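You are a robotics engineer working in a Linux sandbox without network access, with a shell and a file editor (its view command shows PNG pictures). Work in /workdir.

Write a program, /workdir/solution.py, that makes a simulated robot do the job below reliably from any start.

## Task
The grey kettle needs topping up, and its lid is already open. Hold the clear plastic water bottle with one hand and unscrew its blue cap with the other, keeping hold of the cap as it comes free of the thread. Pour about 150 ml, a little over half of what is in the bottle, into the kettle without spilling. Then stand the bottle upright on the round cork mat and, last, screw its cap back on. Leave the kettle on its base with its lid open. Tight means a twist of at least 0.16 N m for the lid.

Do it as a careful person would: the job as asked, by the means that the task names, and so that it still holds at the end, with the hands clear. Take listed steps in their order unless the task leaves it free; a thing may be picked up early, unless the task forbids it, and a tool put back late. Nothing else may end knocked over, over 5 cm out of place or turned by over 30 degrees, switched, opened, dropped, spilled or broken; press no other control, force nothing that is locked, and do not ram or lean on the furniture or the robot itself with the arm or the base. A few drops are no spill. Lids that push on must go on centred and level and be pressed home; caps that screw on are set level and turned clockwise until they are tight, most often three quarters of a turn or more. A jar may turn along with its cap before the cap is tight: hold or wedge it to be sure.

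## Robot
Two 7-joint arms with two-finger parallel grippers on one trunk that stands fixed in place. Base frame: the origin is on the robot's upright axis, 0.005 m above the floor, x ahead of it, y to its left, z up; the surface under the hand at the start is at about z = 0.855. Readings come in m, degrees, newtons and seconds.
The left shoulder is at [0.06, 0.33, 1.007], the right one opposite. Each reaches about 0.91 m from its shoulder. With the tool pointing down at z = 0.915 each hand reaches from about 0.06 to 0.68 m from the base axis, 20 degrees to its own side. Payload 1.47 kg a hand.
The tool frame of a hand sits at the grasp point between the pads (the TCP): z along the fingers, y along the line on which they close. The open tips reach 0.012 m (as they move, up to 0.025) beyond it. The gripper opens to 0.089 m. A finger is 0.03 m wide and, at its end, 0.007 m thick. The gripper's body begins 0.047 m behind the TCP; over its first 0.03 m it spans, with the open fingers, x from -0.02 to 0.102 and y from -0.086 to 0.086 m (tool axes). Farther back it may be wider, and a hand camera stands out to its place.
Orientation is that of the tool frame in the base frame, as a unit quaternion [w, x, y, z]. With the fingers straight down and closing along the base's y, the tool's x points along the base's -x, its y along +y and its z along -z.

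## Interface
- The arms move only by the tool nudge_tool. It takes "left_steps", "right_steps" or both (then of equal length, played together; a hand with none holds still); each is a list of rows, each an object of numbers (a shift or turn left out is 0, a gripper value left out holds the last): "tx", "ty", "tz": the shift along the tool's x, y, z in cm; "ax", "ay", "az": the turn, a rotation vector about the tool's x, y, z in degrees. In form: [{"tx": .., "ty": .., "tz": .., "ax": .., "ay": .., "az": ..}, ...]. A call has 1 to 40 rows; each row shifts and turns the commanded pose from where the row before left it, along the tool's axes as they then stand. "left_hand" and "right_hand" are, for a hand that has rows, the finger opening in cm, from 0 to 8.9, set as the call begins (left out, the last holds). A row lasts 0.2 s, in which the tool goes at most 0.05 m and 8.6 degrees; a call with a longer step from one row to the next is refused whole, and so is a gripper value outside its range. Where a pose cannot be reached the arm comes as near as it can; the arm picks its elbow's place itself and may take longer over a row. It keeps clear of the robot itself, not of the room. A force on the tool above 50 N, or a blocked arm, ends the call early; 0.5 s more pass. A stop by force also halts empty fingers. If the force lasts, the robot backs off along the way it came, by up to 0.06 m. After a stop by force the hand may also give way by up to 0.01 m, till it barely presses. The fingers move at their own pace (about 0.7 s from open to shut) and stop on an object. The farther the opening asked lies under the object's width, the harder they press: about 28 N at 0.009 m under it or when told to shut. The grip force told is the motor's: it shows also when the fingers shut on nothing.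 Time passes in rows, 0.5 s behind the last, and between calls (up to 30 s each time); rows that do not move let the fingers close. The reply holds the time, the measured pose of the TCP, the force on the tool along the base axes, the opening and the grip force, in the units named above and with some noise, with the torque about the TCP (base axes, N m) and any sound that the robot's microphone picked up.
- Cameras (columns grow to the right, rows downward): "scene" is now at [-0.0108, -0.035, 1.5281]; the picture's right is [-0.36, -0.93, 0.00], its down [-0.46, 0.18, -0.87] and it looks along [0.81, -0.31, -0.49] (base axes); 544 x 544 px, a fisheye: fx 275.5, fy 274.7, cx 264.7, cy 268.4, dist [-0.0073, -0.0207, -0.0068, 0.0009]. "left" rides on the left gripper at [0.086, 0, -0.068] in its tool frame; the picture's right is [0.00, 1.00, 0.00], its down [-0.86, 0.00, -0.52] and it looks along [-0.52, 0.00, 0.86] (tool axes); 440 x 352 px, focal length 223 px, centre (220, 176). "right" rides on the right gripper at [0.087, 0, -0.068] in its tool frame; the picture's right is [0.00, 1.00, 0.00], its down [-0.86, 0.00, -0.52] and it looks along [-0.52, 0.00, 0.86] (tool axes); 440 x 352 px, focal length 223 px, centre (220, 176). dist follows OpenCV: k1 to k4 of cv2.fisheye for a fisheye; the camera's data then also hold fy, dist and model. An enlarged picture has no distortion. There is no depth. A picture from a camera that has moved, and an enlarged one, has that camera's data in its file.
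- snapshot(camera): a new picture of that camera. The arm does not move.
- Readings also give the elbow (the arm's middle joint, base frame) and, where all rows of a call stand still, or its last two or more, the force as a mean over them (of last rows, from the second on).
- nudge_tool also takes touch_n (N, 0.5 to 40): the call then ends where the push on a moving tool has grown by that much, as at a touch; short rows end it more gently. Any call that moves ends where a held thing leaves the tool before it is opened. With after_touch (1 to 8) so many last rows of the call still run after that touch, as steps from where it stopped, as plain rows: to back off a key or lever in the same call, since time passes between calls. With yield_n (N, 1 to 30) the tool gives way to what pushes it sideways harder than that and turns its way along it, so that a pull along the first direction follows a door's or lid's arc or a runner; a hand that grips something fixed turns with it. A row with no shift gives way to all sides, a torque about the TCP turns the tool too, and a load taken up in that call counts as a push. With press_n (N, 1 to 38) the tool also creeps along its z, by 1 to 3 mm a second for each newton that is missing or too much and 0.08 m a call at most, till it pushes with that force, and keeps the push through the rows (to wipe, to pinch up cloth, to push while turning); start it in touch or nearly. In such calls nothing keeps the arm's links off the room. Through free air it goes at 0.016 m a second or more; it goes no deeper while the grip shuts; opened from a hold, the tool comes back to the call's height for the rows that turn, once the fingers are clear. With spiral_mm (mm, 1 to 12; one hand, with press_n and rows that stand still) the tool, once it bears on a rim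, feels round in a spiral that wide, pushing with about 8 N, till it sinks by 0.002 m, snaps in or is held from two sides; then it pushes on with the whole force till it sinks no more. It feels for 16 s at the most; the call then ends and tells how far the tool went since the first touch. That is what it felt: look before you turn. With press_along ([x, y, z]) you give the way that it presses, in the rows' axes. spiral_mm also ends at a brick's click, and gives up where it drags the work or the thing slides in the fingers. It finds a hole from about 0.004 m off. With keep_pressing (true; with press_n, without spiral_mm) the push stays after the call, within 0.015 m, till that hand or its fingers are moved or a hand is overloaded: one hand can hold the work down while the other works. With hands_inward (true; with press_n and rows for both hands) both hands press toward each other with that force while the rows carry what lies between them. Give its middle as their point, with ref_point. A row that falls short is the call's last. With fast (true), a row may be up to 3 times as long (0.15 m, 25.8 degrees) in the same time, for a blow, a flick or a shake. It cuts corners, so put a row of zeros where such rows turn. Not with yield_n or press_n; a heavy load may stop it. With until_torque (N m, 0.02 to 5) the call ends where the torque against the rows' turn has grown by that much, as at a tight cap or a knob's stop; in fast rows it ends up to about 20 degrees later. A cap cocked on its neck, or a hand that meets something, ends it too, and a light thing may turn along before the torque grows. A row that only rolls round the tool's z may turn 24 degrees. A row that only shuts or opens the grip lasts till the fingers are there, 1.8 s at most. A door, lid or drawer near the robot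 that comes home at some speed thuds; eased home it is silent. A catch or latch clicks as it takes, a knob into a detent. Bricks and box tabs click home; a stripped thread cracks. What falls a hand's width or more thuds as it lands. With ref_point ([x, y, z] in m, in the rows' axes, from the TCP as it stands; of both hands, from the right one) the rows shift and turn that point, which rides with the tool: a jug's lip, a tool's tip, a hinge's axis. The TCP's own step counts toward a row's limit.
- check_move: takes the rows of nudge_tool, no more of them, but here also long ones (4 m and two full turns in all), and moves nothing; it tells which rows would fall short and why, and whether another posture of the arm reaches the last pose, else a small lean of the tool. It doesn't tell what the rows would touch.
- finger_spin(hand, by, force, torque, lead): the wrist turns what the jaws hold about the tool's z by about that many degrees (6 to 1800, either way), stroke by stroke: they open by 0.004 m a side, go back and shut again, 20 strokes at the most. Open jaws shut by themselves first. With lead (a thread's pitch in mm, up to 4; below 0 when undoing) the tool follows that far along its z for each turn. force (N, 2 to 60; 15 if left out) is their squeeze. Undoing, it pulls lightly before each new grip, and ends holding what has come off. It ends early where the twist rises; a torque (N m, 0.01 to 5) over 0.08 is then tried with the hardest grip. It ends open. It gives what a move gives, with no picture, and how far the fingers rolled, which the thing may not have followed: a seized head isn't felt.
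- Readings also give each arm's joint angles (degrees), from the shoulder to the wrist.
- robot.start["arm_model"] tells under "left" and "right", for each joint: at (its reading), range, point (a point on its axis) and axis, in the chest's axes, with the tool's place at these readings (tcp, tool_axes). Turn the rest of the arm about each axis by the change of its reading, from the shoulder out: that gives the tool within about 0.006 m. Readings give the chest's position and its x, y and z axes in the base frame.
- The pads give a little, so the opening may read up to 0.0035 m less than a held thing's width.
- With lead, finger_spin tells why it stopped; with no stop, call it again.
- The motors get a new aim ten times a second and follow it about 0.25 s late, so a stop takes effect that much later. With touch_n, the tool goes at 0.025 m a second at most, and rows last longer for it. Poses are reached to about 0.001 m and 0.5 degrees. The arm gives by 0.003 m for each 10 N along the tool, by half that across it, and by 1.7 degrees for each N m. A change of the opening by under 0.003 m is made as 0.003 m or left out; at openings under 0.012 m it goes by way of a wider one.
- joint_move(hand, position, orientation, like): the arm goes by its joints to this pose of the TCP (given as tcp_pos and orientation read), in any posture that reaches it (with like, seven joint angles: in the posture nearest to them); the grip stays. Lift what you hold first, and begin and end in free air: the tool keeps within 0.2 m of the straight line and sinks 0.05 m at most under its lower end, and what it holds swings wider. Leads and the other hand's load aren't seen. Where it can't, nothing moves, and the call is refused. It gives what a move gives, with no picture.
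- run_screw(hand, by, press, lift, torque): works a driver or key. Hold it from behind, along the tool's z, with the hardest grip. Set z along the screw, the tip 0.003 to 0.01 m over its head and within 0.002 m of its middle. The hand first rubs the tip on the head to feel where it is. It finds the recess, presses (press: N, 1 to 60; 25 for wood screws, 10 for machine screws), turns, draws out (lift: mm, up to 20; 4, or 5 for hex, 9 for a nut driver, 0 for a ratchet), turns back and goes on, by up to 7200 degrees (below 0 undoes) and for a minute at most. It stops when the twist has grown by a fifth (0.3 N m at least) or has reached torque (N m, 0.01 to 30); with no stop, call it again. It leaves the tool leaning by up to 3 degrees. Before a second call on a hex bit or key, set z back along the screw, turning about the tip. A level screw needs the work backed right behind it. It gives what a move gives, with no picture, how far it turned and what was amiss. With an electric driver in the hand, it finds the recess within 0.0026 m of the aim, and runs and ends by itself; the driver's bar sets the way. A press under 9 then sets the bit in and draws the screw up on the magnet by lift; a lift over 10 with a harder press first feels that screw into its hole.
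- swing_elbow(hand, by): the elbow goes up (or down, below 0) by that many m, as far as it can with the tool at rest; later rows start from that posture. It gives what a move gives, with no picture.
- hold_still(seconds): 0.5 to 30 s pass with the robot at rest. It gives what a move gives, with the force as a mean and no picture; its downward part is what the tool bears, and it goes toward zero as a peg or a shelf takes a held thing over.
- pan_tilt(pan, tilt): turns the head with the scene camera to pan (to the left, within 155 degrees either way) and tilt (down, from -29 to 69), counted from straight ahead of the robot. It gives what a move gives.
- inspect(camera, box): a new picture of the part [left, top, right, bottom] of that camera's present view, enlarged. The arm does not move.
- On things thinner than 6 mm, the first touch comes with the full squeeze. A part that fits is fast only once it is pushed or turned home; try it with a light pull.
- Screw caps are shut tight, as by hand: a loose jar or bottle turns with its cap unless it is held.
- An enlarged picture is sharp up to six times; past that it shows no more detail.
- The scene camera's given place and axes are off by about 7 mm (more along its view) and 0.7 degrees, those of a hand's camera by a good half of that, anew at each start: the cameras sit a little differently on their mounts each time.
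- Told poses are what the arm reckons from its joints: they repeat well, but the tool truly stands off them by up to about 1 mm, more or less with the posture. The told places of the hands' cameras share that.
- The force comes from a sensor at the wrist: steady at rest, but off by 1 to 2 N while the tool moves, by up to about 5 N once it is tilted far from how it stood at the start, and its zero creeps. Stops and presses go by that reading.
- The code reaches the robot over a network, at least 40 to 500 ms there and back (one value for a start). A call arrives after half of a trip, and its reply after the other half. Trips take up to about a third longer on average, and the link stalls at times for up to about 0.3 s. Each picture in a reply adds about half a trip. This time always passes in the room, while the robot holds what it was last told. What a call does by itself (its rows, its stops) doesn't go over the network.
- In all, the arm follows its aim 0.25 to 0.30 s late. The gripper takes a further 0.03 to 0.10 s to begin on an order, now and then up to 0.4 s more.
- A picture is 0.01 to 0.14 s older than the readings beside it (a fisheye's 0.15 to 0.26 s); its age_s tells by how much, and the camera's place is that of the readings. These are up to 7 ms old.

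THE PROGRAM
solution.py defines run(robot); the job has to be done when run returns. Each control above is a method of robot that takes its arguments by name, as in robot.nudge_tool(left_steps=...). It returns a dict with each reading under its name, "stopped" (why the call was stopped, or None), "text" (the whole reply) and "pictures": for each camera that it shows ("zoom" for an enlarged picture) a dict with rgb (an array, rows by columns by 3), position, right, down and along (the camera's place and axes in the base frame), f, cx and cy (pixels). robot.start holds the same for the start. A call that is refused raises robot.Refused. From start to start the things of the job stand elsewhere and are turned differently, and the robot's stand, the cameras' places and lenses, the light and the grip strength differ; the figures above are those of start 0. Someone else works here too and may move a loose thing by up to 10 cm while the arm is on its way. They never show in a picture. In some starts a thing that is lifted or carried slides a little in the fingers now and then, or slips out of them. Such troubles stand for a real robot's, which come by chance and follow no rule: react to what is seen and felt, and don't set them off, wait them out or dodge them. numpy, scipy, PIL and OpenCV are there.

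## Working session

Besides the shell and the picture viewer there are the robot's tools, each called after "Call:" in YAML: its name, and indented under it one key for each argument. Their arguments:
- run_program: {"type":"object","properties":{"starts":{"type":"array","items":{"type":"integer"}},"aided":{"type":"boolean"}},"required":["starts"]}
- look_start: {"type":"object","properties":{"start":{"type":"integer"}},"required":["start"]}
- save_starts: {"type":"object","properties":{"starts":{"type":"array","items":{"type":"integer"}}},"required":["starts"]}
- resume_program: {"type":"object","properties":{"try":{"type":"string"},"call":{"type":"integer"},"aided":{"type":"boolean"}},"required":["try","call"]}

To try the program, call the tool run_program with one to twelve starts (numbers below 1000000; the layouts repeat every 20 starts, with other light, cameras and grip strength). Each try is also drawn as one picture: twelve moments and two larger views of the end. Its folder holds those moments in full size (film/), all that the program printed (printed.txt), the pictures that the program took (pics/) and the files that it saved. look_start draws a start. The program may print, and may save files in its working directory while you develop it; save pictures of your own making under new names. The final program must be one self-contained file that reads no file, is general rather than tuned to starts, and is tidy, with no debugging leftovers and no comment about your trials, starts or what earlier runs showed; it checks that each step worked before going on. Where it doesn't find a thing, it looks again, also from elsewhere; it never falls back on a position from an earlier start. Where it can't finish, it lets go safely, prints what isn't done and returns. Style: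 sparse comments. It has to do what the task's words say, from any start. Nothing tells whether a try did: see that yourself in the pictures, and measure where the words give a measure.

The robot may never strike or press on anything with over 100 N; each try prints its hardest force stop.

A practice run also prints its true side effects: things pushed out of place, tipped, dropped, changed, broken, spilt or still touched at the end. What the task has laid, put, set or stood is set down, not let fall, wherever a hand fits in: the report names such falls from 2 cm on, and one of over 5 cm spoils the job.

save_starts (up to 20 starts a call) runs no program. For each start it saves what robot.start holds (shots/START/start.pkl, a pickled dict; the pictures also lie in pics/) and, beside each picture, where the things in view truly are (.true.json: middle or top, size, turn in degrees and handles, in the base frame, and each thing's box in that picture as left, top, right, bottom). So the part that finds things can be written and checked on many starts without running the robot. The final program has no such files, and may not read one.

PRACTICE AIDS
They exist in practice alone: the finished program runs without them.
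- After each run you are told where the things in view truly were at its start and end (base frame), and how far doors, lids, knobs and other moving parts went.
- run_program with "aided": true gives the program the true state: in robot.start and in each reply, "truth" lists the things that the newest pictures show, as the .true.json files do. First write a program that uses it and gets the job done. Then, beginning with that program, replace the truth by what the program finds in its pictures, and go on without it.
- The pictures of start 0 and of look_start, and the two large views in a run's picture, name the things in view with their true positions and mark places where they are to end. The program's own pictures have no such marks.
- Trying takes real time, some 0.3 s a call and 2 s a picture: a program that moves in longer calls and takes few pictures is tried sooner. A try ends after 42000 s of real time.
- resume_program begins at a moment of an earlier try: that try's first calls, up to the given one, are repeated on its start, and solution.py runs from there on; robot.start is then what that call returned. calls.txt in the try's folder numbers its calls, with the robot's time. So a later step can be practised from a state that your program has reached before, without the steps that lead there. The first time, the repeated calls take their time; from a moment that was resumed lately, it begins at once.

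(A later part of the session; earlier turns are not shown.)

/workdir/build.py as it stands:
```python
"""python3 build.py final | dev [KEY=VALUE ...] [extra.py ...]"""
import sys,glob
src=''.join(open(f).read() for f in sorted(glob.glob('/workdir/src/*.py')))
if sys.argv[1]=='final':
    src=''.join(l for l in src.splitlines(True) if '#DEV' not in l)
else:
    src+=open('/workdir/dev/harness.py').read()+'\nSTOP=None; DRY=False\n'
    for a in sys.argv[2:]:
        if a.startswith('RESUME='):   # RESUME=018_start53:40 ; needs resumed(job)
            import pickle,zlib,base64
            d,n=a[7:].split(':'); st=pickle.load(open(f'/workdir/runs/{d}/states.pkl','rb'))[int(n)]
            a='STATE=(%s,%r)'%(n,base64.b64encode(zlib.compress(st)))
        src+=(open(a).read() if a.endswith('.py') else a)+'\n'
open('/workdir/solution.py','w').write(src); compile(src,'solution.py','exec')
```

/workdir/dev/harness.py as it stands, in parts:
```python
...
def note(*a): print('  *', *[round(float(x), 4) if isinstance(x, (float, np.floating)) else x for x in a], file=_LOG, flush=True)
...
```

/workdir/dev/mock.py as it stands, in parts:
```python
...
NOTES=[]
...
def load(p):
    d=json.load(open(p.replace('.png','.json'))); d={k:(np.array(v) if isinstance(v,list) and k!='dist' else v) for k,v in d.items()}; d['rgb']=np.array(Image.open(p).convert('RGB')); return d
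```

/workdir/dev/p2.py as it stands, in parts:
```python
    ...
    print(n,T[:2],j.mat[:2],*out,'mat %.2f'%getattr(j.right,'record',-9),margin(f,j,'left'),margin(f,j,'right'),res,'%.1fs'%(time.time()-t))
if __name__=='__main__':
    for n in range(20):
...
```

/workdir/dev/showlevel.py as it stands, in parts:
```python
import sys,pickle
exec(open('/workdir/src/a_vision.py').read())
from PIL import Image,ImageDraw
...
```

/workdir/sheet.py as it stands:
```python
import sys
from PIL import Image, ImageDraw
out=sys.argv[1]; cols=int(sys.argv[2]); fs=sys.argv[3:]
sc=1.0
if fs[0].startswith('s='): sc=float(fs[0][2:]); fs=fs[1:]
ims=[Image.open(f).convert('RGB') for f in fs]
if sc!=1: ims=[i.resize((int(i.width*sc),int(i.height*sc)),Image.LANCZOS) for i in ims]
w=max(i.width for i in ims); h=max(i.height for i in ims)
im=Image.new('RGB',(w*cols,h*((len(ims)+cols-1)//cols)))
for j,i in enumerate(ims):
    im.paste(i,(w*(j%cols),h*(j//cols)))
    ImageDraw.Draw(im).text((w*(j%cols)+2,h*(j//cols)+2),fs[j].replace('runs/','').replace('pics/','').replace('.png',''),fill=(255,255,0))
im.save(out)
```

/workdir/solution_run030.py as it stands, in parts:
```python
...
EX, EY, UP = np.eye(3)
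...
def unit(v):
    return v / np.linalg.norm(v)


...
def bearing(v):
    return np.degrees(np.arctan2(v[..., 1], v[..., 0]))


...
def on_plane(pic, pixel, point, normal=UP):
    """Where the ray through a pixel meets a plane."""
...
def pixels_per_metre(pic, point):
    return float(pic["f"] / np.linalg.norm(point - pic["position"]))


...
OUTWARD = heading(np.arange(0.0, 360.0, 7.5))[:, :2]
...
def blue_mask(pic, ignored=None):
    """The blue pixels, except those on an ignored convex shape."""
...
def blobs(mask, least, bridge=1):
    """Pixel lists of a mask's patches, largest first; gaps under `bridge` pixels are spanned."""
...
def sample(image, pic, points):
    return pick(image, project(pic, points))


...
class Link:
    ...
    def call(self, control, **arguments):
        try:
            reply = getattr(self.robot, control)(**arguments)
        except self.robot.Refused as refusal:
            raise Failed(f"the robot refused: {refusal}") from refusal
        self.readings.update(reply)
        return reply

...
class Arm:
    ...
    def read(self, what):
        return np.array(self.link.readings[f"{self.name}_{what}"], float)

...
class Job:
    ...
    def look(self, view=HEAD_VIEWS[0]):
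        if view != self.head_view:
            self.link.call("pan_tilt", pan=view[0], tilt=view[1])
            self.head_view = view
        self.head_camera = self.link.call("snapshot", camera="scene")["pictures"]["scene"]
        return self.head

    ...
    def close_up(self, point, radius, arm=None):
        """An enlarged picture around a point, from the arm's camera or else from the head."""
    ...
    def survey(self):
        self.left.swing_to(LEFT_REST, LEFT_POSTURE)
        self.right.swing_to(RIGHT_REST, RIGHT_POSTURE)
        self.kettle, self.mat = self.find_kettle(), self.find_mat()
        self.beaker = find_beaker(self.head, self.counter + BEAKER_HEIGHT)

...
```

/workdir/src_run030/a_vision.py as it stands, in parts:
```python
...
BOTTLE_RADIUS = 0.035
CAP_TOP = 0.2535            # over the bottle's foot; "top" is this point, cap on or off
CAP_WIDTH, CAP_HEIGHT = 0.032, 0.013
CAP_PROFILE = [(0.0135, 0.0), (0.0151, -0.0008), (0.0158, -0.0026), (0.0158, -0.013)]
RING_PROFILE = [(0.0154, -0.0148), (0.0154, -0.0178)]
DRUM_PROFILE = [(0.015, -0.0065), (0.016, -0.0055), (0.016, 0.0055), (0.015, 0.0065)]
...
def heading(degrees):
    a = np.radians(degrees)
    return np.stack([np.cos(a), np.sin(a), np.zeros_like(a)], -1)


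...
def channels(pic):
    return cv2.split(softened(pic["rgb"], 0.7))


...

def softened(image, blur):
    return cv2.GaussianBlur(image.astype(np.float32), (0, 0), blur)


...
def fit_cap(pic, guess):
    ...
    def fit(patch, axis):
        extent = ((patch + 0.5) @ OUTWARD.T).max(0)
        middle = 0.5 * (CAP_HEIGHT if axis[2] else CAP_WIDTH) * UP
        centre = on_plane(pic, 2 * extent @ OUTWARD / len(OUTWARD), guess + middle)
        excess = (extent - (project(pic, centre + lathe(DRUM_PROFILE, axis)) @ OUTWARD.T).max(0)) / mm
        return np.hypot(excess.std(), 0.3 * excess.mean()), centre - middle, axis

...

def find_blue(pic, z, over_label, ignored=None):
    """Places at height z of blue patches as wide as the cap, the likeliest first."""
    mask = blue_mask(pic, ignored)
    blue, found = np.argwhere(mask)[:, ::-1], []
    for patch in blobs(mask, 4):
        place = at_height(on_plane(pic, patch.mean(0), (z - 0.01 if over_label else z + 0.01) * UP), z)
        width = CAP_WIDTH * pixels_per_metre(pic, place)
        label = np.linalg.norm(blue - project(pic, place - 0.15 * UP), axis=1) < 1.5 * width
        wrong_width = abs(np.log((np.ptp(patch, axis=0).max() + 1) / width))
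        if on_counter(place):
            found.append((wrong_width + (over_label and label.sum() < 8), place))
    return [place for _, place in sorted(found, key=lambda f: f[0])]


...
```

View /tmp/l9.png

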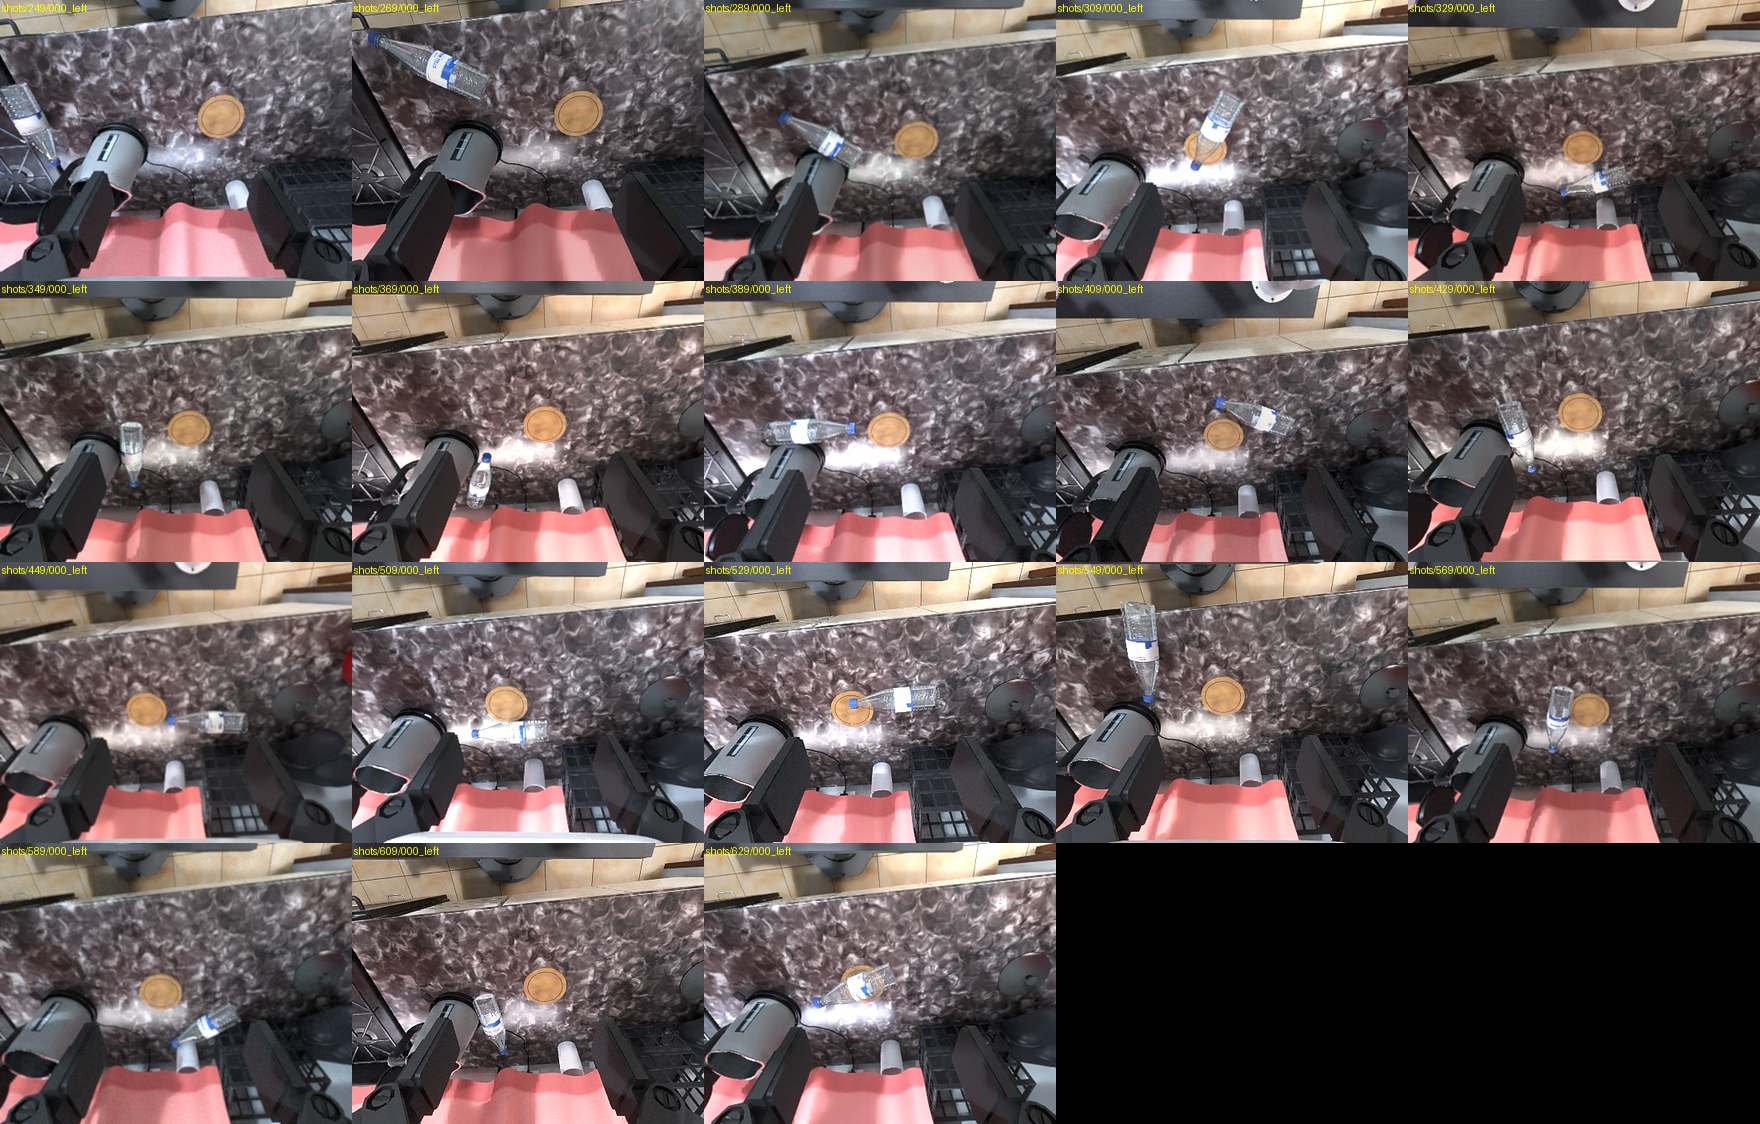

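```bash
cd /workdir && cat > dev/ly0.py <<'E'
exec(open('/workdir/dev/mock.py').read())
# unwrap the lying bottle's surface to measure the label
out=[]
for f in ['010','014','026']:
    pic=load(f'/workdir/runs/030_start29/pics/{f}_zoom.png')
    best=None
    for patch in blobs(blue_mask(pic),100,3):
        ext=((patch+.5)@OUTWARD.T).max(0); c=on_plane(pic,2*ext@OUTWARD/len(OUTWARD),0.889*UP)
        w=np.ptp(patch,axis=0).max()/pixels_per_metre(pic,c)
        print(f,c.round(3)*1000,round(w,3),len(patch))
        if .025<w<.045 and c[0]>.58: cap=c
        if w>.06 and best is None: best=c
    ax=unit(cap-best); print('yaw',bearing(ax),'len',np.linalg.norm(cap-best), 'centre',(cap-.122*ax)*1000)
    s=np.arange(-.26,.02,.0005)[None,:,None]; a=np.radians(np.arange(-100,100,1.))[:,None,None]
    P=cap+s*ax+.035*(np.cos(a)*UP+np.sin(a)*np.cross(UP,ax))
    im=sample(pic['rgb'],pic,P).copy()
    for k in range(0,560,20): im[:6+(k%100==20)*8,k]=(255,255,0)
    out.append(im)
Image.fromarray(np.vstack(out)).resize((1120,1200)).save('/tmp/u.png')
E
python3 dev/ly0.py
```

```text
010 [492.  45. 889.] 0.061 3419
010 [621. -41. 889.] 0.036 1522
010 [530.  18. 889.] 0.045 315
010 [514.  16. 889.] 0.021 287
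010 [476.  70. 889.] 0.016 201
010 [503.  78. 889.] 0.013 180
010 [493.   7. 889.] 0.011 116
yaw -33.69395344152109 len 0.15503825425301176 centre [519.82  26.33 889.  ]
014 [498.  49. 889.] 0.064 3139
014 [627. -37. 889.] 0.04 1631
014 [537.  21. 889.] 0.057 290
014 [518.  17. 889.] 0.019 186
014 [481.  76. 889.] 0.019 166
014 [508.  84. 889.] 0.014 148
014 [498.  11. 889.] 0.011 108
yaw -33.551061871011385 len 0.15498361449241513 centre [525.67  30.49 889.  ]
026 [488.  59. 889.] 0.083 803
026 [610. -28. 889.] 0.032 386
yaw -35.712391248412736 len 0.15023623806651143 centre [510.63  42.8  889.  ]
```

View /tmp/u.png

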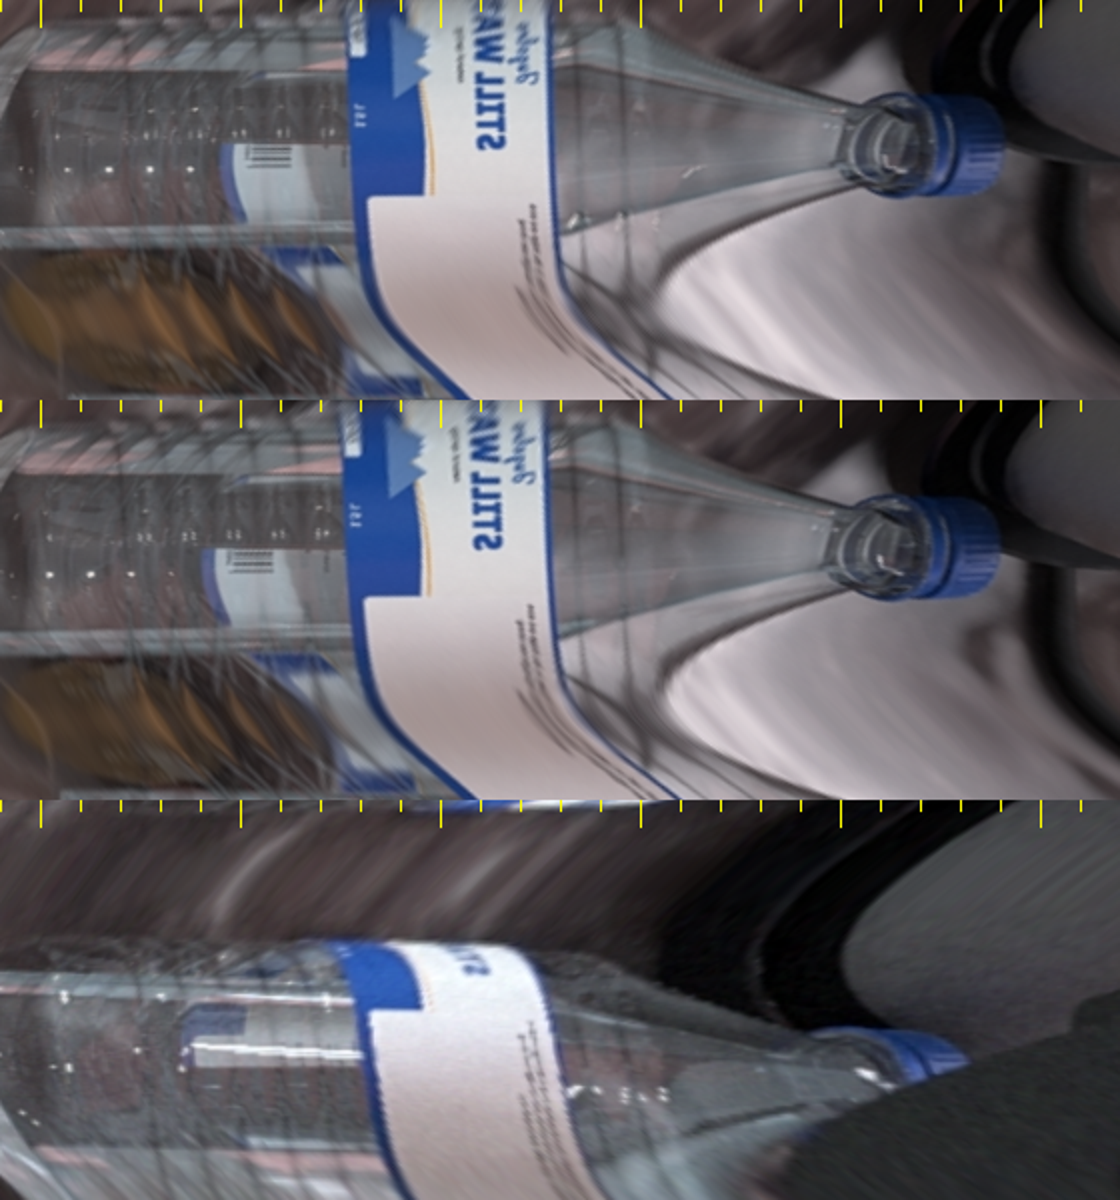

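```bash
cd /workdir && cat > dev/ly1.py <<'E'
def _run(robot):
    job = Job(robot); job.survey()
    note('things', job.kettle, job.mat, job.beaker)
    c = np.array(SPY.th['large water bottle'][0])
    job.close_up(c, 0.2); job.close_up(c, 0.3)
    job.link.call('hold_still', seconds=3); job.look()
E
python3 build.py dev dev/ly1.py
```

```text
(no output)
```

Call:
run_program:
  starts: [89,129,169,189,249,269,309,329,369,389,509,629]
  aided: true

```text
start 89: the program ran to its end; ended at 12 s after 10 calls; force stops 0; side effects: none; picture: runs/033_start89/film.png
truly, at the start (base frame, m): large water bottle middle [0.4, 0.275, 0.903], turned 9.0 degrees; kettle middle [0.627, -0.16, 0.982], turned -85.0 degrees; cork trivet middle [0.515, 0.181, 0.874], turned 105.0 degrees; kettle lid middle [0.63, -0.182, 1.14], turned to 82.0 degrees (shut 0.0, open 82.0); lid middle [0.419, 0.155, 0.903], turned 9.0 degrees
truly, at the end (base frame, m): large water bottle middle [0.4, 0.275, 0.903], turned 9.0 degrees; kettle middle [0.627, -0.16, 0.982], turned -85.0 degrees; cork trivet middle [0.515, 0.181, 0.874], turned 105.0 degrees; kettle lid middle [0.63, -0.182, 1.14], turned to 82.0 degrees (shut 0.0, open 82.0); water heater gas cock middle [0.746, 0.637, 1.213], turned to -0.0 degrees (shut 0.0, open 90.0)
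truly, parts that move: kettle lid turns from 0 (shut) to 82 (open) degrees: 82 at the start, 82 to 82 on the way, 82 at the end; water heater igniter button slides from 0 (shut) to 2 (open) mm: -0 at the start, -0 to -0 on the way, -0 at the end; water heater gas cock turns from 0 (shut) to 90 (open) degrees: -0 at the start, -0 to -0 on the way, -0 at the end

start 129: the program ran to its end; ended at 15 s after 10 calls; force stops 0; side effects: none; picture: runs/033_start129/film.png
truly, at the start (base frame, m): large water bottle middle [0.628, 0.33, 0.898], turned -5.0 degrees; kettle middle [0.627, -0.161, 0.977], turned -85.0 degrees; cork trivet middle [0.516, 0.181, 0.869], turned 105.0 degrees; kettle lid middle [0.63, -0.182, 1.135], turned to 82.0 degrees (shut 0.0, open 82.0); left curtain middle [0.753, -0.08, 1.481], its own corners [[0.695, 0.351, 1.036], [0.782, -0.518, 1.031], [0.8, -0.519, 1.934], [0.713, 0.341, 1.933]], 5% lying open; kettle switch middle [0.533, -0.194, 0.901], turned to 0.0 degrees (shut 0.0, open 14.0)
truly, at the end (base frame, m): large water bottle middle [0.628, 0.33, 0.898], turned -5.0 degrees; kettle middle [0.627, -0.161, 0.977], turned -85.0 degrees; cork trivet middle [0.516, 0.181, 0.869], turned 105.0 degrees; kettle lid middle [0.63, -0.182, 1.135], turned to 82.0 degrees (shut 0.0, open 82.0); water heater gas cock middle [0.746, 0.636, 1.208], turned to -0.0 degrees (shut 0.0, open 90.0)
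truly, parts that move: kettle lid turns from 0 (shut) to 82 (open) degrees: 82 at the start, 82 to 82 on the way, 82 at the end; kettle switch turns from 0 (shut) to 14 (open) degrees: 0 at the start, 0 to 0 on the way, 0 at the end; water heater igniter button slides from 0 (shut) to 2 (open) mm: -0 at the start, -0 to -0 on the way, -0 at the end; water heater knob turns from 0 (shut) to 170 (open) degrees: 0 at the start, 0 to 0 on the way, 0 at the end; water heater gas cock turns from 0 (shut) to 90 (open) degrees: -0 at the start, -0 to -0 on the way, -0 at the end

start 169: the program ran to its end; ended at 14 s after 10 calls; force stops 0; side effects: none; picture: runs/033_start169/film.png
truly, at the start (base frame, m): large water bottle middle [0.613, 0.007, 0.89], turned -62.0 degrees; kettle middle [0.627, -0.16, 0.97], turned -85.0 degrees; cork trivet middle [0.517, 0.184, 0.862], turned 104.0 degrees; kettle lid middle [0.63, -0.182, 1.129], turned to 81.9 degrees (shut 0.0, open 82.0)
truly, at the end (base frame, m): large water bottle middle [0.613, 0.007, 0.89], turned -62.0 degrees; kettle middle [0.627, -0.16, 0.97], turned -85.0 degrees; cork trivet middle [0.517, 0.184, 0.862], turned 104.0 degrees; kettle lid middle [0.63, -0.182, 1.129], turned to 81.9 degrees (shut 0.0, open 82.0); water heater gas cock middle [0.746, 0.637, 1.201], turned to -0.0 degrees (shut 0.0, open 90.0)
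truly, parts that move: kettle lid turns from 0 (shut) to 82 (open) degrees: 81.9 at the start, 81.9 to 81.9 on the way, 81.9 at the end; water heater igniter button slides from 0 (shut) to 2 (open) mm: -0 at the start, -0 to -0 on the way, -0 at the end; water heater gas cock turns from 0 (shut) to 90 (open) degrees: -0 at the start, -0 to -0 on the way, -0 at the end

start 189: the program ran to its end; ended at 17 s after 10 calls; force stops 0; side effects: none; picture: runs/033_start189/film.png
truly, at the start (base frame, m): large water bottle middle [0.543, 0.393, 0.902], turned -120.0 degrees; kettle middle [0.627, -0.16, 0.981], turned -85.0 degrees; cork trivet middle [0.518, 0.181, 0.873], turned 104.0 degrees; kettle lid middle [0.63, -0.182, 1.139], turned to 82.0 degrees (shut 0.0, open 82.0)
truly, at the end (base frame, m): large water bottle middle [0.543, 0.393, 0.902], turned -120.0 degrees; kettle middle [0.627, -0.16, 0.981], turned -85.0 degrees; cork trivet middle [0.518, 0.181, 0.873], turned 104.0 degrees; kettle lid middle [0.63, -0.182, 1.139], turned to 82.0 degrees (shut 0.0, open 82.0); water heater gas cock middle [0.746, 0.637, 1.212], turned to -0.0 degrees (shut 0.0, open 90.0)
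truly, parts that move: kettle lid turns from 0 (shut) to 82 (open) degrees: 82 at the start, 82 to 82 on the way, 82 at the end; water heater gas cock turns from 0 (shut) to 90 (open) degrees: -0 at the start, -0 to -0 on the way, -0 at the end

start 249: the program ran to its end; ended at 15 s after 10 calls; force stops 0; side effects: none; picture: runs/033_start249/film.png
truly, at the start (base frame, m): large water bottle middle [0.542, -0.356, 0.892], turned 96.0 degrees; kettle middle [0.628, -0.161, 0.971], turned -83.0 degrees; cork trivet middle [0.516, 0.181, 0.863], turned 105.0 degrees; kettle lid middle [0.632, -0.183, 1.129], turned to 81.9 degrees (shut 0.0, open 82.0); left curtain middle [0.753, -0.08, 1.475], its own corners [[0.695, 0.351, 1.03], [0.782, -0.518, 1.025], [0.8, -0.519, 1.928], [0.713, 0.341, 1.927]], 5% lying open; kettle switch middle [0.535, -0.196, 0.895], turned to 0.0 degrees (shut 0.0, open 14.0)
truly, at the end (base frame, m): large water bottle middle [0.542, -0.356, 0.892], turned 96.0 degrees; kettle middle [0.628, -0.161, 0.971], turned -83.0 degrees; cork trivet middle [0.516, 0.181, 0.863], turned 105.0 degrees; kettle lid middle [0.632, -0.183, 1.129], turned to 81.9 degrees (shut 0.0, open 82.0); water heater gas cock middle [0.746, 0.636, 1.202], turned to -0.0 degrees (shut 0.0, open 90.0)
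truly, parts that move: kettle lid turns from 0 (shut) to 82 (open) degrees: 81.9 at the start, 81.9 to 81.9 on the way, 81.9 at the end; kettle switch turns from 0 (shut) to 14 (open) degrees: 0 at the start, 0 to 0 on the way, 0 at the end; water heater gas cock turns from 0 (shut) to 90 (open) degrees: -0 at the start, -0 to -0 on the way, -0 at the end

start 269: the program ran to its end; ended at 12 s after 10 calls; force stops 0; side effects: none; picture: runs/033_start269/film.png
truly, at the start (base frame, m): large water bottle middle [0.383, -0.179, 0.904], turned 154.0 degrees; kettle middle [0.629, -0.162, 0.983], turned -84.0 degrees; cork trivet middle [0.516, 0.181, 0.875], turned 105.0 degrees; kettle lid middle [0.632, -0.183, 1.141], turned to 82.0 degrees (shut 0.0, open 82.0); lid middle [0.33, -0.289, 0.904], turned 154.0 degrees; left curtain middle [0.753, -0.08, 1.487], its own corners [[0.695, 0.351, 1.042], [0.782, -0.518, 1.037], [0.8, -0.519, 1.94], [0.713, 0.341, 1.939]], 5% lying open
truly, at the end (base frame, m): large water bottle middle [0.383, -0.179, 0.904], turned 154.0 degrees; kettle middle [0.629, -0.162, 0.983], turned -84.0 degrees; cork trivet middle [0.516, 0.181, 0.875], turned 105.0 degrees; lid middle [0.33, -0.289, 0.904], turned 154.0 degrees; kettle lid middle [0.632, -0.183, 1.141], turned to 82.0 degrees (shut 0.0, open 82.0); water heater gas cock middle [0.746, 0.636, 1.214], turned to -0.0 degrees (shut 0.0, open 90.0)
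truly, parts that move: kettle lid turns from 0 (shut) to 82 (open) degrees: 82 at the start, 82 to 82 on the way, 82 at the end; water heater igniter button slides from 0 (shut) to 2 (open) mm: -0 at the start, -0 to -0 on the way, -0 at the end; water heater knob turns from 0 (shut) to 170 (open) degrees: 0 at the start, 0 to 0 on the way, 0 at the end; water heater gas cock turns from 0 (shut) to 90 (open) degrees: -0 at the start, -0 to -0 on the way, -0 at the end

start 309: the program ran to its end; ended at 14 s after 10 calls; force stops 0; side effects: none; picture: runs/033_start309/film.png
truly, at the start (base frame, m): large water bottle middle [0.446, 0.213, 0.912], turned 63.0 degrees; kettle middle [0.627, -0.161, 0.981], turned -85.0 degrees; cork trivet middle [0.519, 0.185, 0.874], turned 107.0 degrees; kettle lid middle [0.63, -0.182, 1.14], turned to 82.0 degrees (shut 0.0, open 82.0)
truly, at the end (base frame, m): large water bottle middle [0.446, 0.213, 0.912], turned 63.0 degrees; kettle middle [0.627, -0.161, 0.981], turned -85.0 degrees; cork trivet middle [0.519, 0.185, 0.874], turned 107.0 degrees; kettle lid middle [0.63, -0.182, 1.14], turned to 82.0 degrees (shut 0.0, open 82.0); water heater gas cock middle [0.746, 0.636, 1.213], turned to -0.0 degrees (shut 0.0, open 90.0)
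truly, parts that move: kettle lid turns from 0 (shut) to 82 (open) degrees: 82 at the start, 82 to 82 on the way, 82 at the end; water heater knob turns from 0 (shut) to 170 (open) degrees: 0 at the start, 0 to 0 on the way, 0 at the end; water heater gas cock turns from 0 (shut) to 90 (open) degrees: -0 at the start, -0 to -0 on the way, -0 at the end

start 329: the program ran to its end; ended at 17 s after 10 calls; force stops 0; side effects: none; picture: runs/033_start329/film.png
truly, at the start (base frame, m): large water bottle middle [0.653, 0.221, 0.896], turned -158.0 degrees; kettle middle [0.627, -0.161, 0.975], turned -85.0 degrees; cork trivet middle [0.516, 0.181, 0.867], turned 105.0 degrees; kettle lid middle [0.63, -0.182, 1.134], turned to 82.0 degrees (shut 0.0, open 82.0)
truly, at the end (base frame, m): large water bottle middle [0.653, 0.221, 0.896], turned -158.0 degrees; kettle middle [0.627, -0.161, 0.975], turned -85.0 degrees; cork trivet middle [0.516, 0.181, 0.867], turned 105.0 degrees; kettle lid middle [0.63, -0.182, 1.134], turned to 82.0 degrees (shut 0.0, open 82.0); water heater gas cock middle [0.746, 0.636, 1.206], turned to -0.0 degrees (shut 0.0, open 90.0)
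truly, parts that move: kettle lid turns from 0 (shut) to 82 (open) degrees: 82 at the start, 82 to 82 on the way, 82 at the end; water heater gas cock turns from 0 (shut) to 90 (open) degrees: -0 at the start, -0 to -0 on the way, -0 at the end

start 369: the program ran to its end; ended at 12 s after 10 calls; force stops 0; side effects: none; picture: runs/033_start369/film.png
truly, at the start (base frame, m): large water bottle middle [0.74, -0.045, 0.886], turned -107.0 degrees; kettle middle [0.627, -0.164, 0.965], turned -86.0 degrees; cork trivet middle [0.516, 0.181, 0.857], turned 105.0 degrees; kettle lid middle [0.629, -0.186, 1.123], turned to 81.9 degrees (shut 0.0, open 82.0)
truly, at the end (base frame, m): large water bottle middle [0.74, -0.045, 0.886], turned -107.0 degrees; kettle middle [0.627, -0.164, 0.965], turned -86.0 degrees; cork trivet middle [0.516, 0.181, 0.857], turned 105.0 degrees; kettle lid middle [0.629, -0.186, 1.123], turned to 81.9 degrees (shut 0.0, open 82.0); water heater gas cock middle [0.746, 0.636, 1.196], turned to -0.0 degrees (shut 0.0, open 90.0)
truly, parts that move: kettle lid turns from 0 (shut) to 82 (open) degrees: 81.9 at the start, 81.9 to 81.9 on the way, 81.9 at the end; water heater gas cock turns from 0 (shut) to 90 (open) degrees: -0 at the start, -0 to -0 on the way, -0 at the end

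start 389: the program ran to its end; ended at 12 s after 10 calls; force stops 0; side effects: none; picture: runs/033_start389/film.png
truly, at the start (base frame, m): large water bottle middle [0.496, -0.05, 0.89], turned -175.0 degrees; kettle middle [0.628, -0.161, 0.97], turned -84.0 degrees; cork trivet middle [0.515, 0.181, 0.863], turned 105.0 degrees; kettle lid middle [0.631, -0.183, 1.129], turned to 81.9 degrees (shut 0.0, open 82.0); lid middle [0.488, 0.071, 0.89], turned -175.0 degrees
truly, at the end (base frame, m): large water bottle middle [0.496, -0.05, 0.89], turned -175.0 degrees; kettle middle [0.628, -0.161, 0.97], turned -84.0 degrees; cork trivet middle [0.515, 0.181, 0.863], turned 105.0 degrees; kettle lid middle [0.631, -0.183, 1.129], turned to 81.9 degrees (shut 0.0, open 82.0); water heater gas cock middle [0.746, 0.637, 1.202], turned to -0.0 degrees (shut 0.0, open 90.0)
truly, parts that move: kettle lid turns from 0 (shut) to 82 (open) degrees: 81.9 at the start, 81.9 to 81.9 on the way, 81.9 at the end; water heater igniter button slides from 0 (shut) to 2 (open) mm: -0 at the start, -0 to -0 on the way, -0 at the end; water heater gas cock turns from 0 (shut) to 90 (open) degrees: -0 at the start, -0 to -0 on the way, -0 at the end

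start 509: the program ran to its end; ended at 16 s after 10 calls; force stops 0; side effects: none; picture: runs/033_start509/film.png
truly, at the start (base frame, m): large water bottle middle [0.609, 0.191, 0.896], turned -176.0 degrees; kettle middle [0.627, -0.16, 0.975], turned -85.0 degrees; cork trivet middle [0.515, 0.181, 0.867], turned 105.0 degrees; kettle lid middle [0.63, -0.182, 1.134], turned to 82.0 degrees (shut 0.0, open 82.0)
truly, at the end (base frame, m): large water bottle middle [0.609, 0.191, 0.896], turned -176.0 degrees; kettle middle [0.627, -0.16, 0.975], turned -85.0 degrees; cork trivet middle [0.515, 0.181, 0.867], turned 105.0 degrees; kettle lid middle [0.63, -0.182, 1.134], turned to 82.0 degrees (shut 0.0, open 82.0); water heater gas cock middle [0.746, 0.637, 1.206], turned to -0.0 degrees (shut 0.0, open 90.0)
truly, parts that move: kettle lid turns from 0 (shut) to 82 (open) degrees: 82 at the start, 82 to 82 on the way, 82 at the end; water heater igniter button slides from 0 (shut) to 2 (open) mm: -0 at the start, -0 to -0 on the way, -0 at the end; water heater knob turns from 0 (shut) to 170 (open) degrees: 0 at the start, 0 to 0 on the way, 0 at the end; water heater gas cock turns from 0 (shut) to 90 (open) degrees: -0 at the start, -0 to -0 on the way, -0 at the end

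start 629: the program ran to its end; ended at 21 s after 16 calls; force stops 0; side effects: none; picture: runs/033_start629/film.png
truly, at the start (base frame, m): large water bottle middle [0.507, 0.158, 0.907], turned -157.0 degrees; kettle middle [0.627, -0.161, 0.975], turned -85.0 degrees; cork trivet middle [0.516, 0.181, 0.867], turned 105.0 degrees; kettle lid middle [0.63, -0.182, 1.133], turned to 82.0 degrees (shut 0.0, open 82.0)
truly, at the end (base frame, m): large water bottle middle [0.507, 0.158, 0.907], turned -157.0 degrees; kettle middle [0.627, -0.161, 0.975], turned -85.0 degrees; cork trivet middle [0.516, 0.181, 0.867], turned 105.0 degrees; kettle lid middle [0.63, -0.182, 1.133], turned to 82.0 degrees (shut 0.0, open 82.0); water heater gas cock middle [0.746, 0.636, 1.206], turned to -0.0 degrees (shut 0.0, open 90.0)
truly, parts that move: kettle lid turns from 0 (shut) to 82 (open) degrees: 82 at the start, 82 to 82 on the way, 82 at the end; water heater igniter button slides from 0 (shut) to 2 (open) mm: -0 at the start, -0 to -0 on the way, -0 at the end; water heater knob turns from 0 (shut) to 170 (open) degrees: 0 at the start, 0 to 0 on the way, 0 at the end; water heater gas cock turns from 0 (shut) to 90 (open) degrees: -0 at the start, -0 to -0 on the way, -0 at the end
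                                       ~~~~~~~~~~~~~^^
  File "solution.py", line 677, in find_mat
    return self.search("mat", lambda pic: [find_mat(pic, self.counter + MAT_HEIGHT)])
           ~~~~~~~~~~~^^^^^^^^^^^^^^^^^^^^^^^^^^^^^^^^^^^^^^^^^^^^^^^^^^^^^^^^^^^^^^^
  File "solution.py", line 659, in search
    raise Failed(f"the {name} was not found")
<run_path>.Failed: the mat was not found
```

```bash
cd /workdir && for s in 89 129 169 189 249 269 309 329 369 389 509 629; do echo $s $(grep -E "find_mat|find_beaker" runs/033_start$s/log.txt | cut -c4-70 | tr -s ' '); done; ls runs/033_start89/pics; python3 sheet.py /tmp/l9.png 4 s=0.75 $(for s in 89 129 169 189 249 269 309 329 369 389 509; do ls runs/033_start$s/pics/*zoom.png | sed -n 2p; done) $(ls runs/033_start629/pics/*scene.png | sed -n 2p)
```

```text
89 find_mat [0.5187 0.1642 0.872 ] 0.7087 find_beaker [0.8113 0.2623 0.98 ] 1.4482
129 find_mat [0.5213 0.1865 0.872 ] 0.7668 find_beaker [0.8226 0.2846 0.98 ] 1.3419
169 find_mat [0.5117 0.1758 0.872 ] 0.7705 find_beaker [0.7964 0.2623 0.98 ] 1.4591
189 find_mat [0.5105 0.1795 0.872 ] 0.7724 find_beaker [0.8012 0.2699 0.98 ] 1.4458
249 find_mat [0.4871 0.1888 0.872 ] 0.7569 find_beaker [0.7685 0.283 0.98 ] 1.3503
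269 find_mat [0.528 0.1862 0.872 ] 0.7184 find_beaker [0.8328 0.292 0.98 ] 1.5614
309 find_mat [0.5187 0.1888 0.872 ] 0.4725 find_beaker [0.8226 0.281 0.98 ] 1.628
329 find_mat [0.493 0.1783 0.872 ] 0.7845 find_beaker [0.7872 0.2717 0.98 ] 1.3888
369 find_mat [0.5235 0.1806 0.872 ] 0.7716 find_beaker [0.817 0.2866 0.98 ] 1.4785
389 find_mat [0.5117 0.1795 0.872 ] 0.7764 find_beaker [0.8075 0.2753 0.98 ] 1.4502
509 find_mat [0.5165 0.178 0.872 ] 0.7706 find_beaker [0.8179 0.281 0.98 ] 1.4932
629 find_mat [0.5035 0.1735 0.872 ] 0.2805 find_mat [0.5049 0.1758 0.872 ] 0.2804 find_mat [0.499 0.1698 0.872 ] 0.2815 find_mat [0.5094 0.1735 0.872 ] 0.2811 find_mat [0.5258 0.1806 0.872 ] 0.1798 find_mat [0.5269 0.1828 0.872 ] 0.2551 self.kettle, self.mat = self.find_kettle(), self.find_mat() ile "solution.py", line 677, in find_mat return self.search("mat", lambda pic: [find_mat(pic, self.counter
000_left.json
000_left.png
000_right.json
000_right.png
000_scene.json
000_scene.png
005_scene.json
005_scene.png
006_zoom.json
006_zoom.png
007_scene.json
007_scene.png
008_zoom.json
008_zoom.png
009_zoom.json
009_zoom.png
011_scene.json
011_scene.png
```

View /tmp/l9.png

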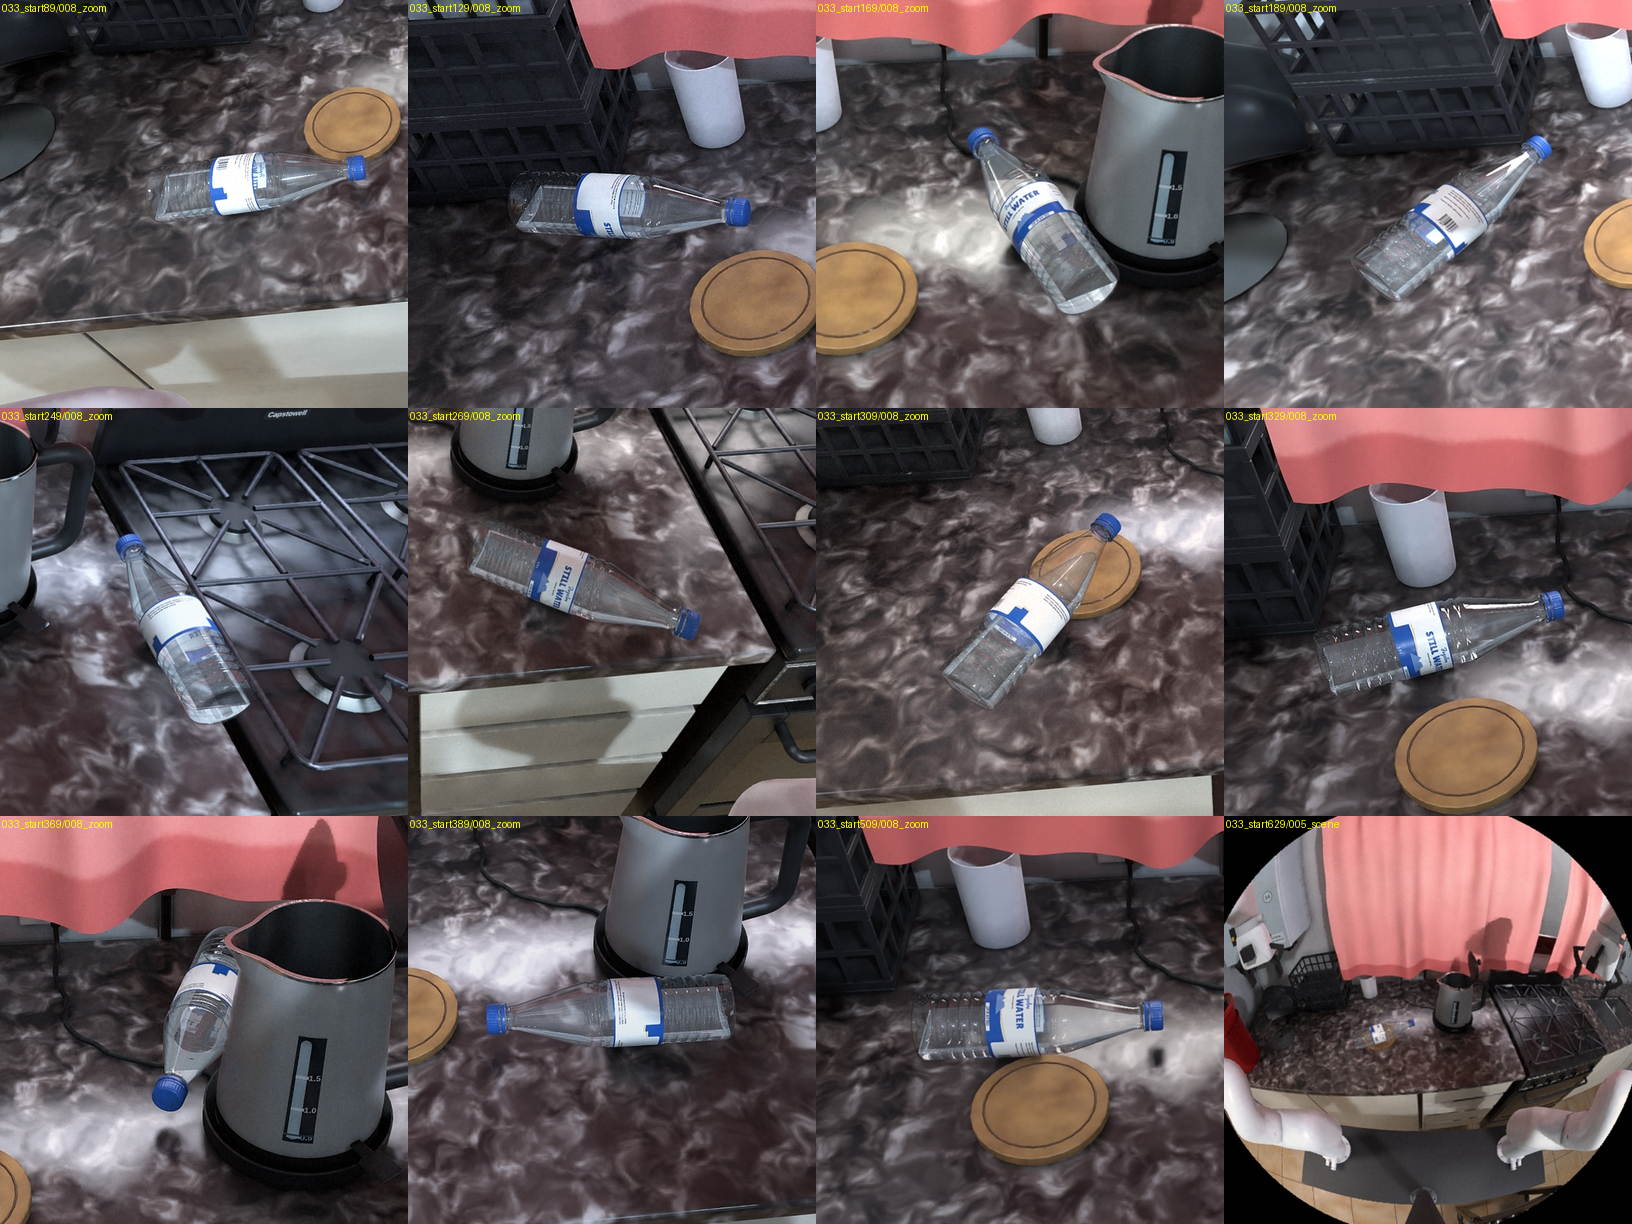

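```bash
cd /workdir && python3 - <<'E'
s=open('src/a_vision.py').read()
s=s.replace('''CAP_WIDTH, CAP_HEIGHT = 0.032, 0.013
''','''CAP_WIDTH, CAP_HEIGHT = 0.032, 0.013
LABEL_TO_CAP, LABEL_HEIGHT = 0.147, 0.05
''')
s=s.replace('''def find_blue(pic, z, over_label''','''def fit_lying(pic, z):
    """The label's middle and the cap's bearing from it, if the bottle lies with its axis at height z."""
    mask, shade = blue_mask(pic), np.log(channels(pic)[2] + 10)
    axes = heading(np.arange(360.0))[:, None]
    arc, length = np.radians(np.linspace(-65, 65, 14))[:, None], np.linspace(-0.02, 0.02, 7)[:, None]

    def fit(patch):
        cap = on_plane(pic, middle_of(patch), z * UP)
        mm, labels = 0.001 * pixels_per_metre(pic, cap), cap - LABEL_TO_CAP * axes
        aside = np.cross(axes, pic["position"] - labels)
        aside /= np.linalg.norm(aside, axis=2, keepdims=True)

        def skin(image, along, angle, radius=BOTTLE_RADIUS):
            outward = np.cos(angle) * np.cross(aside, axes) + np.sin(angle) * aside
            return sample(image, pic, labels + along * axes + radius * outward)

        edges = [skin(shade, length, way, 0.03) - skin(shade, length, way, 0.04) for way in (-np.pi / 2, np.pi / 2)]
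        edges += [skin(shade, way * 0.018, arc) - skin(shade, way * 0.033, arc) for way in (-1, 1)]
        stripe = skin(cv2.dilate(mask, np.ones((int(8 * mm) + 1,) * 2)), -0.023, arc).mean(1)
        scores = np.mean([np.tanh(2 * edge).mean(1) for edge in edges], 0) + 0.5 * stripe
        wrong_size = abs(np.log(len(patch) / (700 * mm * mm)))
        return scores.max() - 0.4 * wrong_size, labels[scores.argmax(), 0], float(scores.argmax())

    score, label, yaw = max(map(fit, blobs(mask, 30)[:8]), key=lambda f: f[0], default=(0, None, None))
    note("fit_lying", label, yaw, score)  #DEV
    return (label, yaw) if score > 0.8 else None


def find_blue(pic, z, over_label''')
s=s.replace('''def softened(image, blur):''','''def middle_of(patch):
    return 2 * ((patch + 0.5) @ OUTWARD.T).max(0) @ OUTWARD / len(OUTWARD)


def softened(image, blur):''')
s=s.replace("centre = on_plane(pic, 2 * extent @ OUTWARD / len(OUTWARD), guess + middle)","centre = on_plane(pic, middle_of(patch), guess + middle)")
open('src/a_vision.py','w').write(s)
E
cat > dev/tly.py <<'E'
exec(open('/workdir/dev/mock.py').read())
np.set_printoptions(precision=0)
L9=[29,69,89,109,129,149,169,189,209,249,269,289,309,329,349,369,389,409,429,449,509,529,549,569,589,609,629]
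def truth(n):
    T={}
    for f in glob.glob(f'/workdir/shots/{n}/pics/*.true.json'):
        d=json.load(open(f)); d=d if isinstance(d,list) else d.get('things',d)
        for t in d: T[t['name']]=t
    return T
def rep(n,f):
    b=truth(n)['large water bottle']; NOTES.clear(); fit_lying(load(f),.895); _,l,y,s=NOTES[-1]
    if l is None: return 'none',None
    return '%.2f dyaw %3.0f %s'%(s,(y-b['yaw'])%180-90,1000*(l+.026*heading(y)-b['centre'])[:2]),y
if __name__=='__main__':
    Y={}
    for n in L9:
        r=[rep(n,f) for f in [f'/workdir/shots/{n}/pics/000_left.png']+sorted(glob.glob(f'/workdir/runs/033_start{n}/pics/00[89]_zoom.png'))]
        print(n,r[0][1],*[a+' |' for a,_ in r])
    neg=[]
    for f in glob.glob('/workdir/shots/?/pics/000_left.png')+glob.glob('/workdir/shots/1?/pics/000_left.png')+glob.glob('/workdir/runs/030_start2??/pics/00[69]_zoom.png'):
        NOTES.clear(); fit_lying(load(f),.895); neg.append((round(float(NOTES[-1][3]),2),f[9:]))
    print(sorted(neg)[::-1][:8])
E
python3 dev/tly.py
```

```text
29 325.0 0.86 dyaw   1 [-3.  7.] |
69 82.0 0.75 dyaw  -4 [-21.  -0.] |
89 279.0 1.27 dyaw   0 [0. 4.] | 0.74 dyaw   0 [  4. -13.] | 0.84 dyaw  -1 [  6. -13.] |
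109 319.0 0.67 dyaw  -1 [ 7. -6.] |
129 265.0 1.11 dyaw   0 [-1.  3.] | 1.17 dyaw  -1 [13.  9.] | 1.16 dyaw  -1 [13.  9.] |
149 344.0 0.78 dyaw   1 [-4.  1.] |
169 28.0 0.92 dyaw   0 [4. 4.] | 0.63 dyaw  -1 [-13. -10.] | 0.68 dyaw  -1 [-12.  -9.] |
189 329.0 0.74 dyaw  -1 [25. -2.] | 1.19 dyaw  -2 [-2. -1.] | 1.14 dyaw  -1 [-3. -1.] |
209 338.0 0.68 dyaw   0 [-2.  1.] |
249 6.0 0.94 dyaw   0 [-2. 10.] | 0.84 dyaw   0 [-24.  16.] | 0.94 dyaw   0 [-21.  16.] |
269 244.0 0.72 dyaw   0 [-16. -13.] | 1.23 dyaw   0 [14.  3.] | 1.21 dyaw  -1 [14.  1.] |
289 233.0 1.05 dyaw   0 [7. 2.] |
309 332.0 0.41 dyaw  -1 [25. -8.] | 0.63 dyaw   1 [22.  8.] | 0.62 dyaw   2 [20.  4.] |
329 291.0 0.96 dyaw  -1 [-4.  1.] | 1.37 dyaw  -1 [-20.   0.] | 1.35 dyaw  -1 [-20.  -0.] |
349 356.0 0.43 dyaw   1 [ 4. -2.] |
369 163.0 0.75 dyaw   0 [-9.  4.] | 0.77 dyaw   1 [10.  1.] | 0.73 dyaw   2 [11.  3.] |
389 93.0 1.07 dyaw  -2 [ 4. -5.] | 1.22 dyaw   0 [-0. -4.] | 1.22 dyaw  -2 [-4. -5.] |
409 248.0 1.00 dyaw   1 [ 7. -0.] |
429 8.0 0.69 dyaw   1 [3. 7.] |
449 267.0 0.80 dyaw  -1 [7. 2.] |
509 273.0 0.68 dyaw  -1 [-5.  6.] | 1.23 dyaw  -2 [ 7. -1.] | 1.12 dyaw  -2 [ 7. -1.] |
529 275.0 1.12 dyaw   0 [3. 0.] |
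549 353.0 1.06 dyaw   1 [-1.  0.] |
569 347.0 0.82 dyaw   0 [7. 3.] |
589 308.0 0.97 dyaw   0 [ 4. -3.] |
609 10.0 0.75 dyaw  -1 [7. 5.] |
629 294.0 0.65 dyaw   1 [17. -9.] |
[(0.68, 'shots/18/pics/000_left.png'), (0.65, 'runs/030_start203/pics/009_zoom.png'), (0.64, 'runs/030_start201/pics/006_zoom.png'), (0.62, 'runs/030_start214/pics/006_zoom.png'), (0.6, 'runs/030_start214/pics/009_zoom.png'), (0.57, 'shots/1/pics/000_left.png'), (0.52, 'runs/030_start216/pics/009_zoom.png'), (0.5, 'shots/14/pics/000_left.png')]
```

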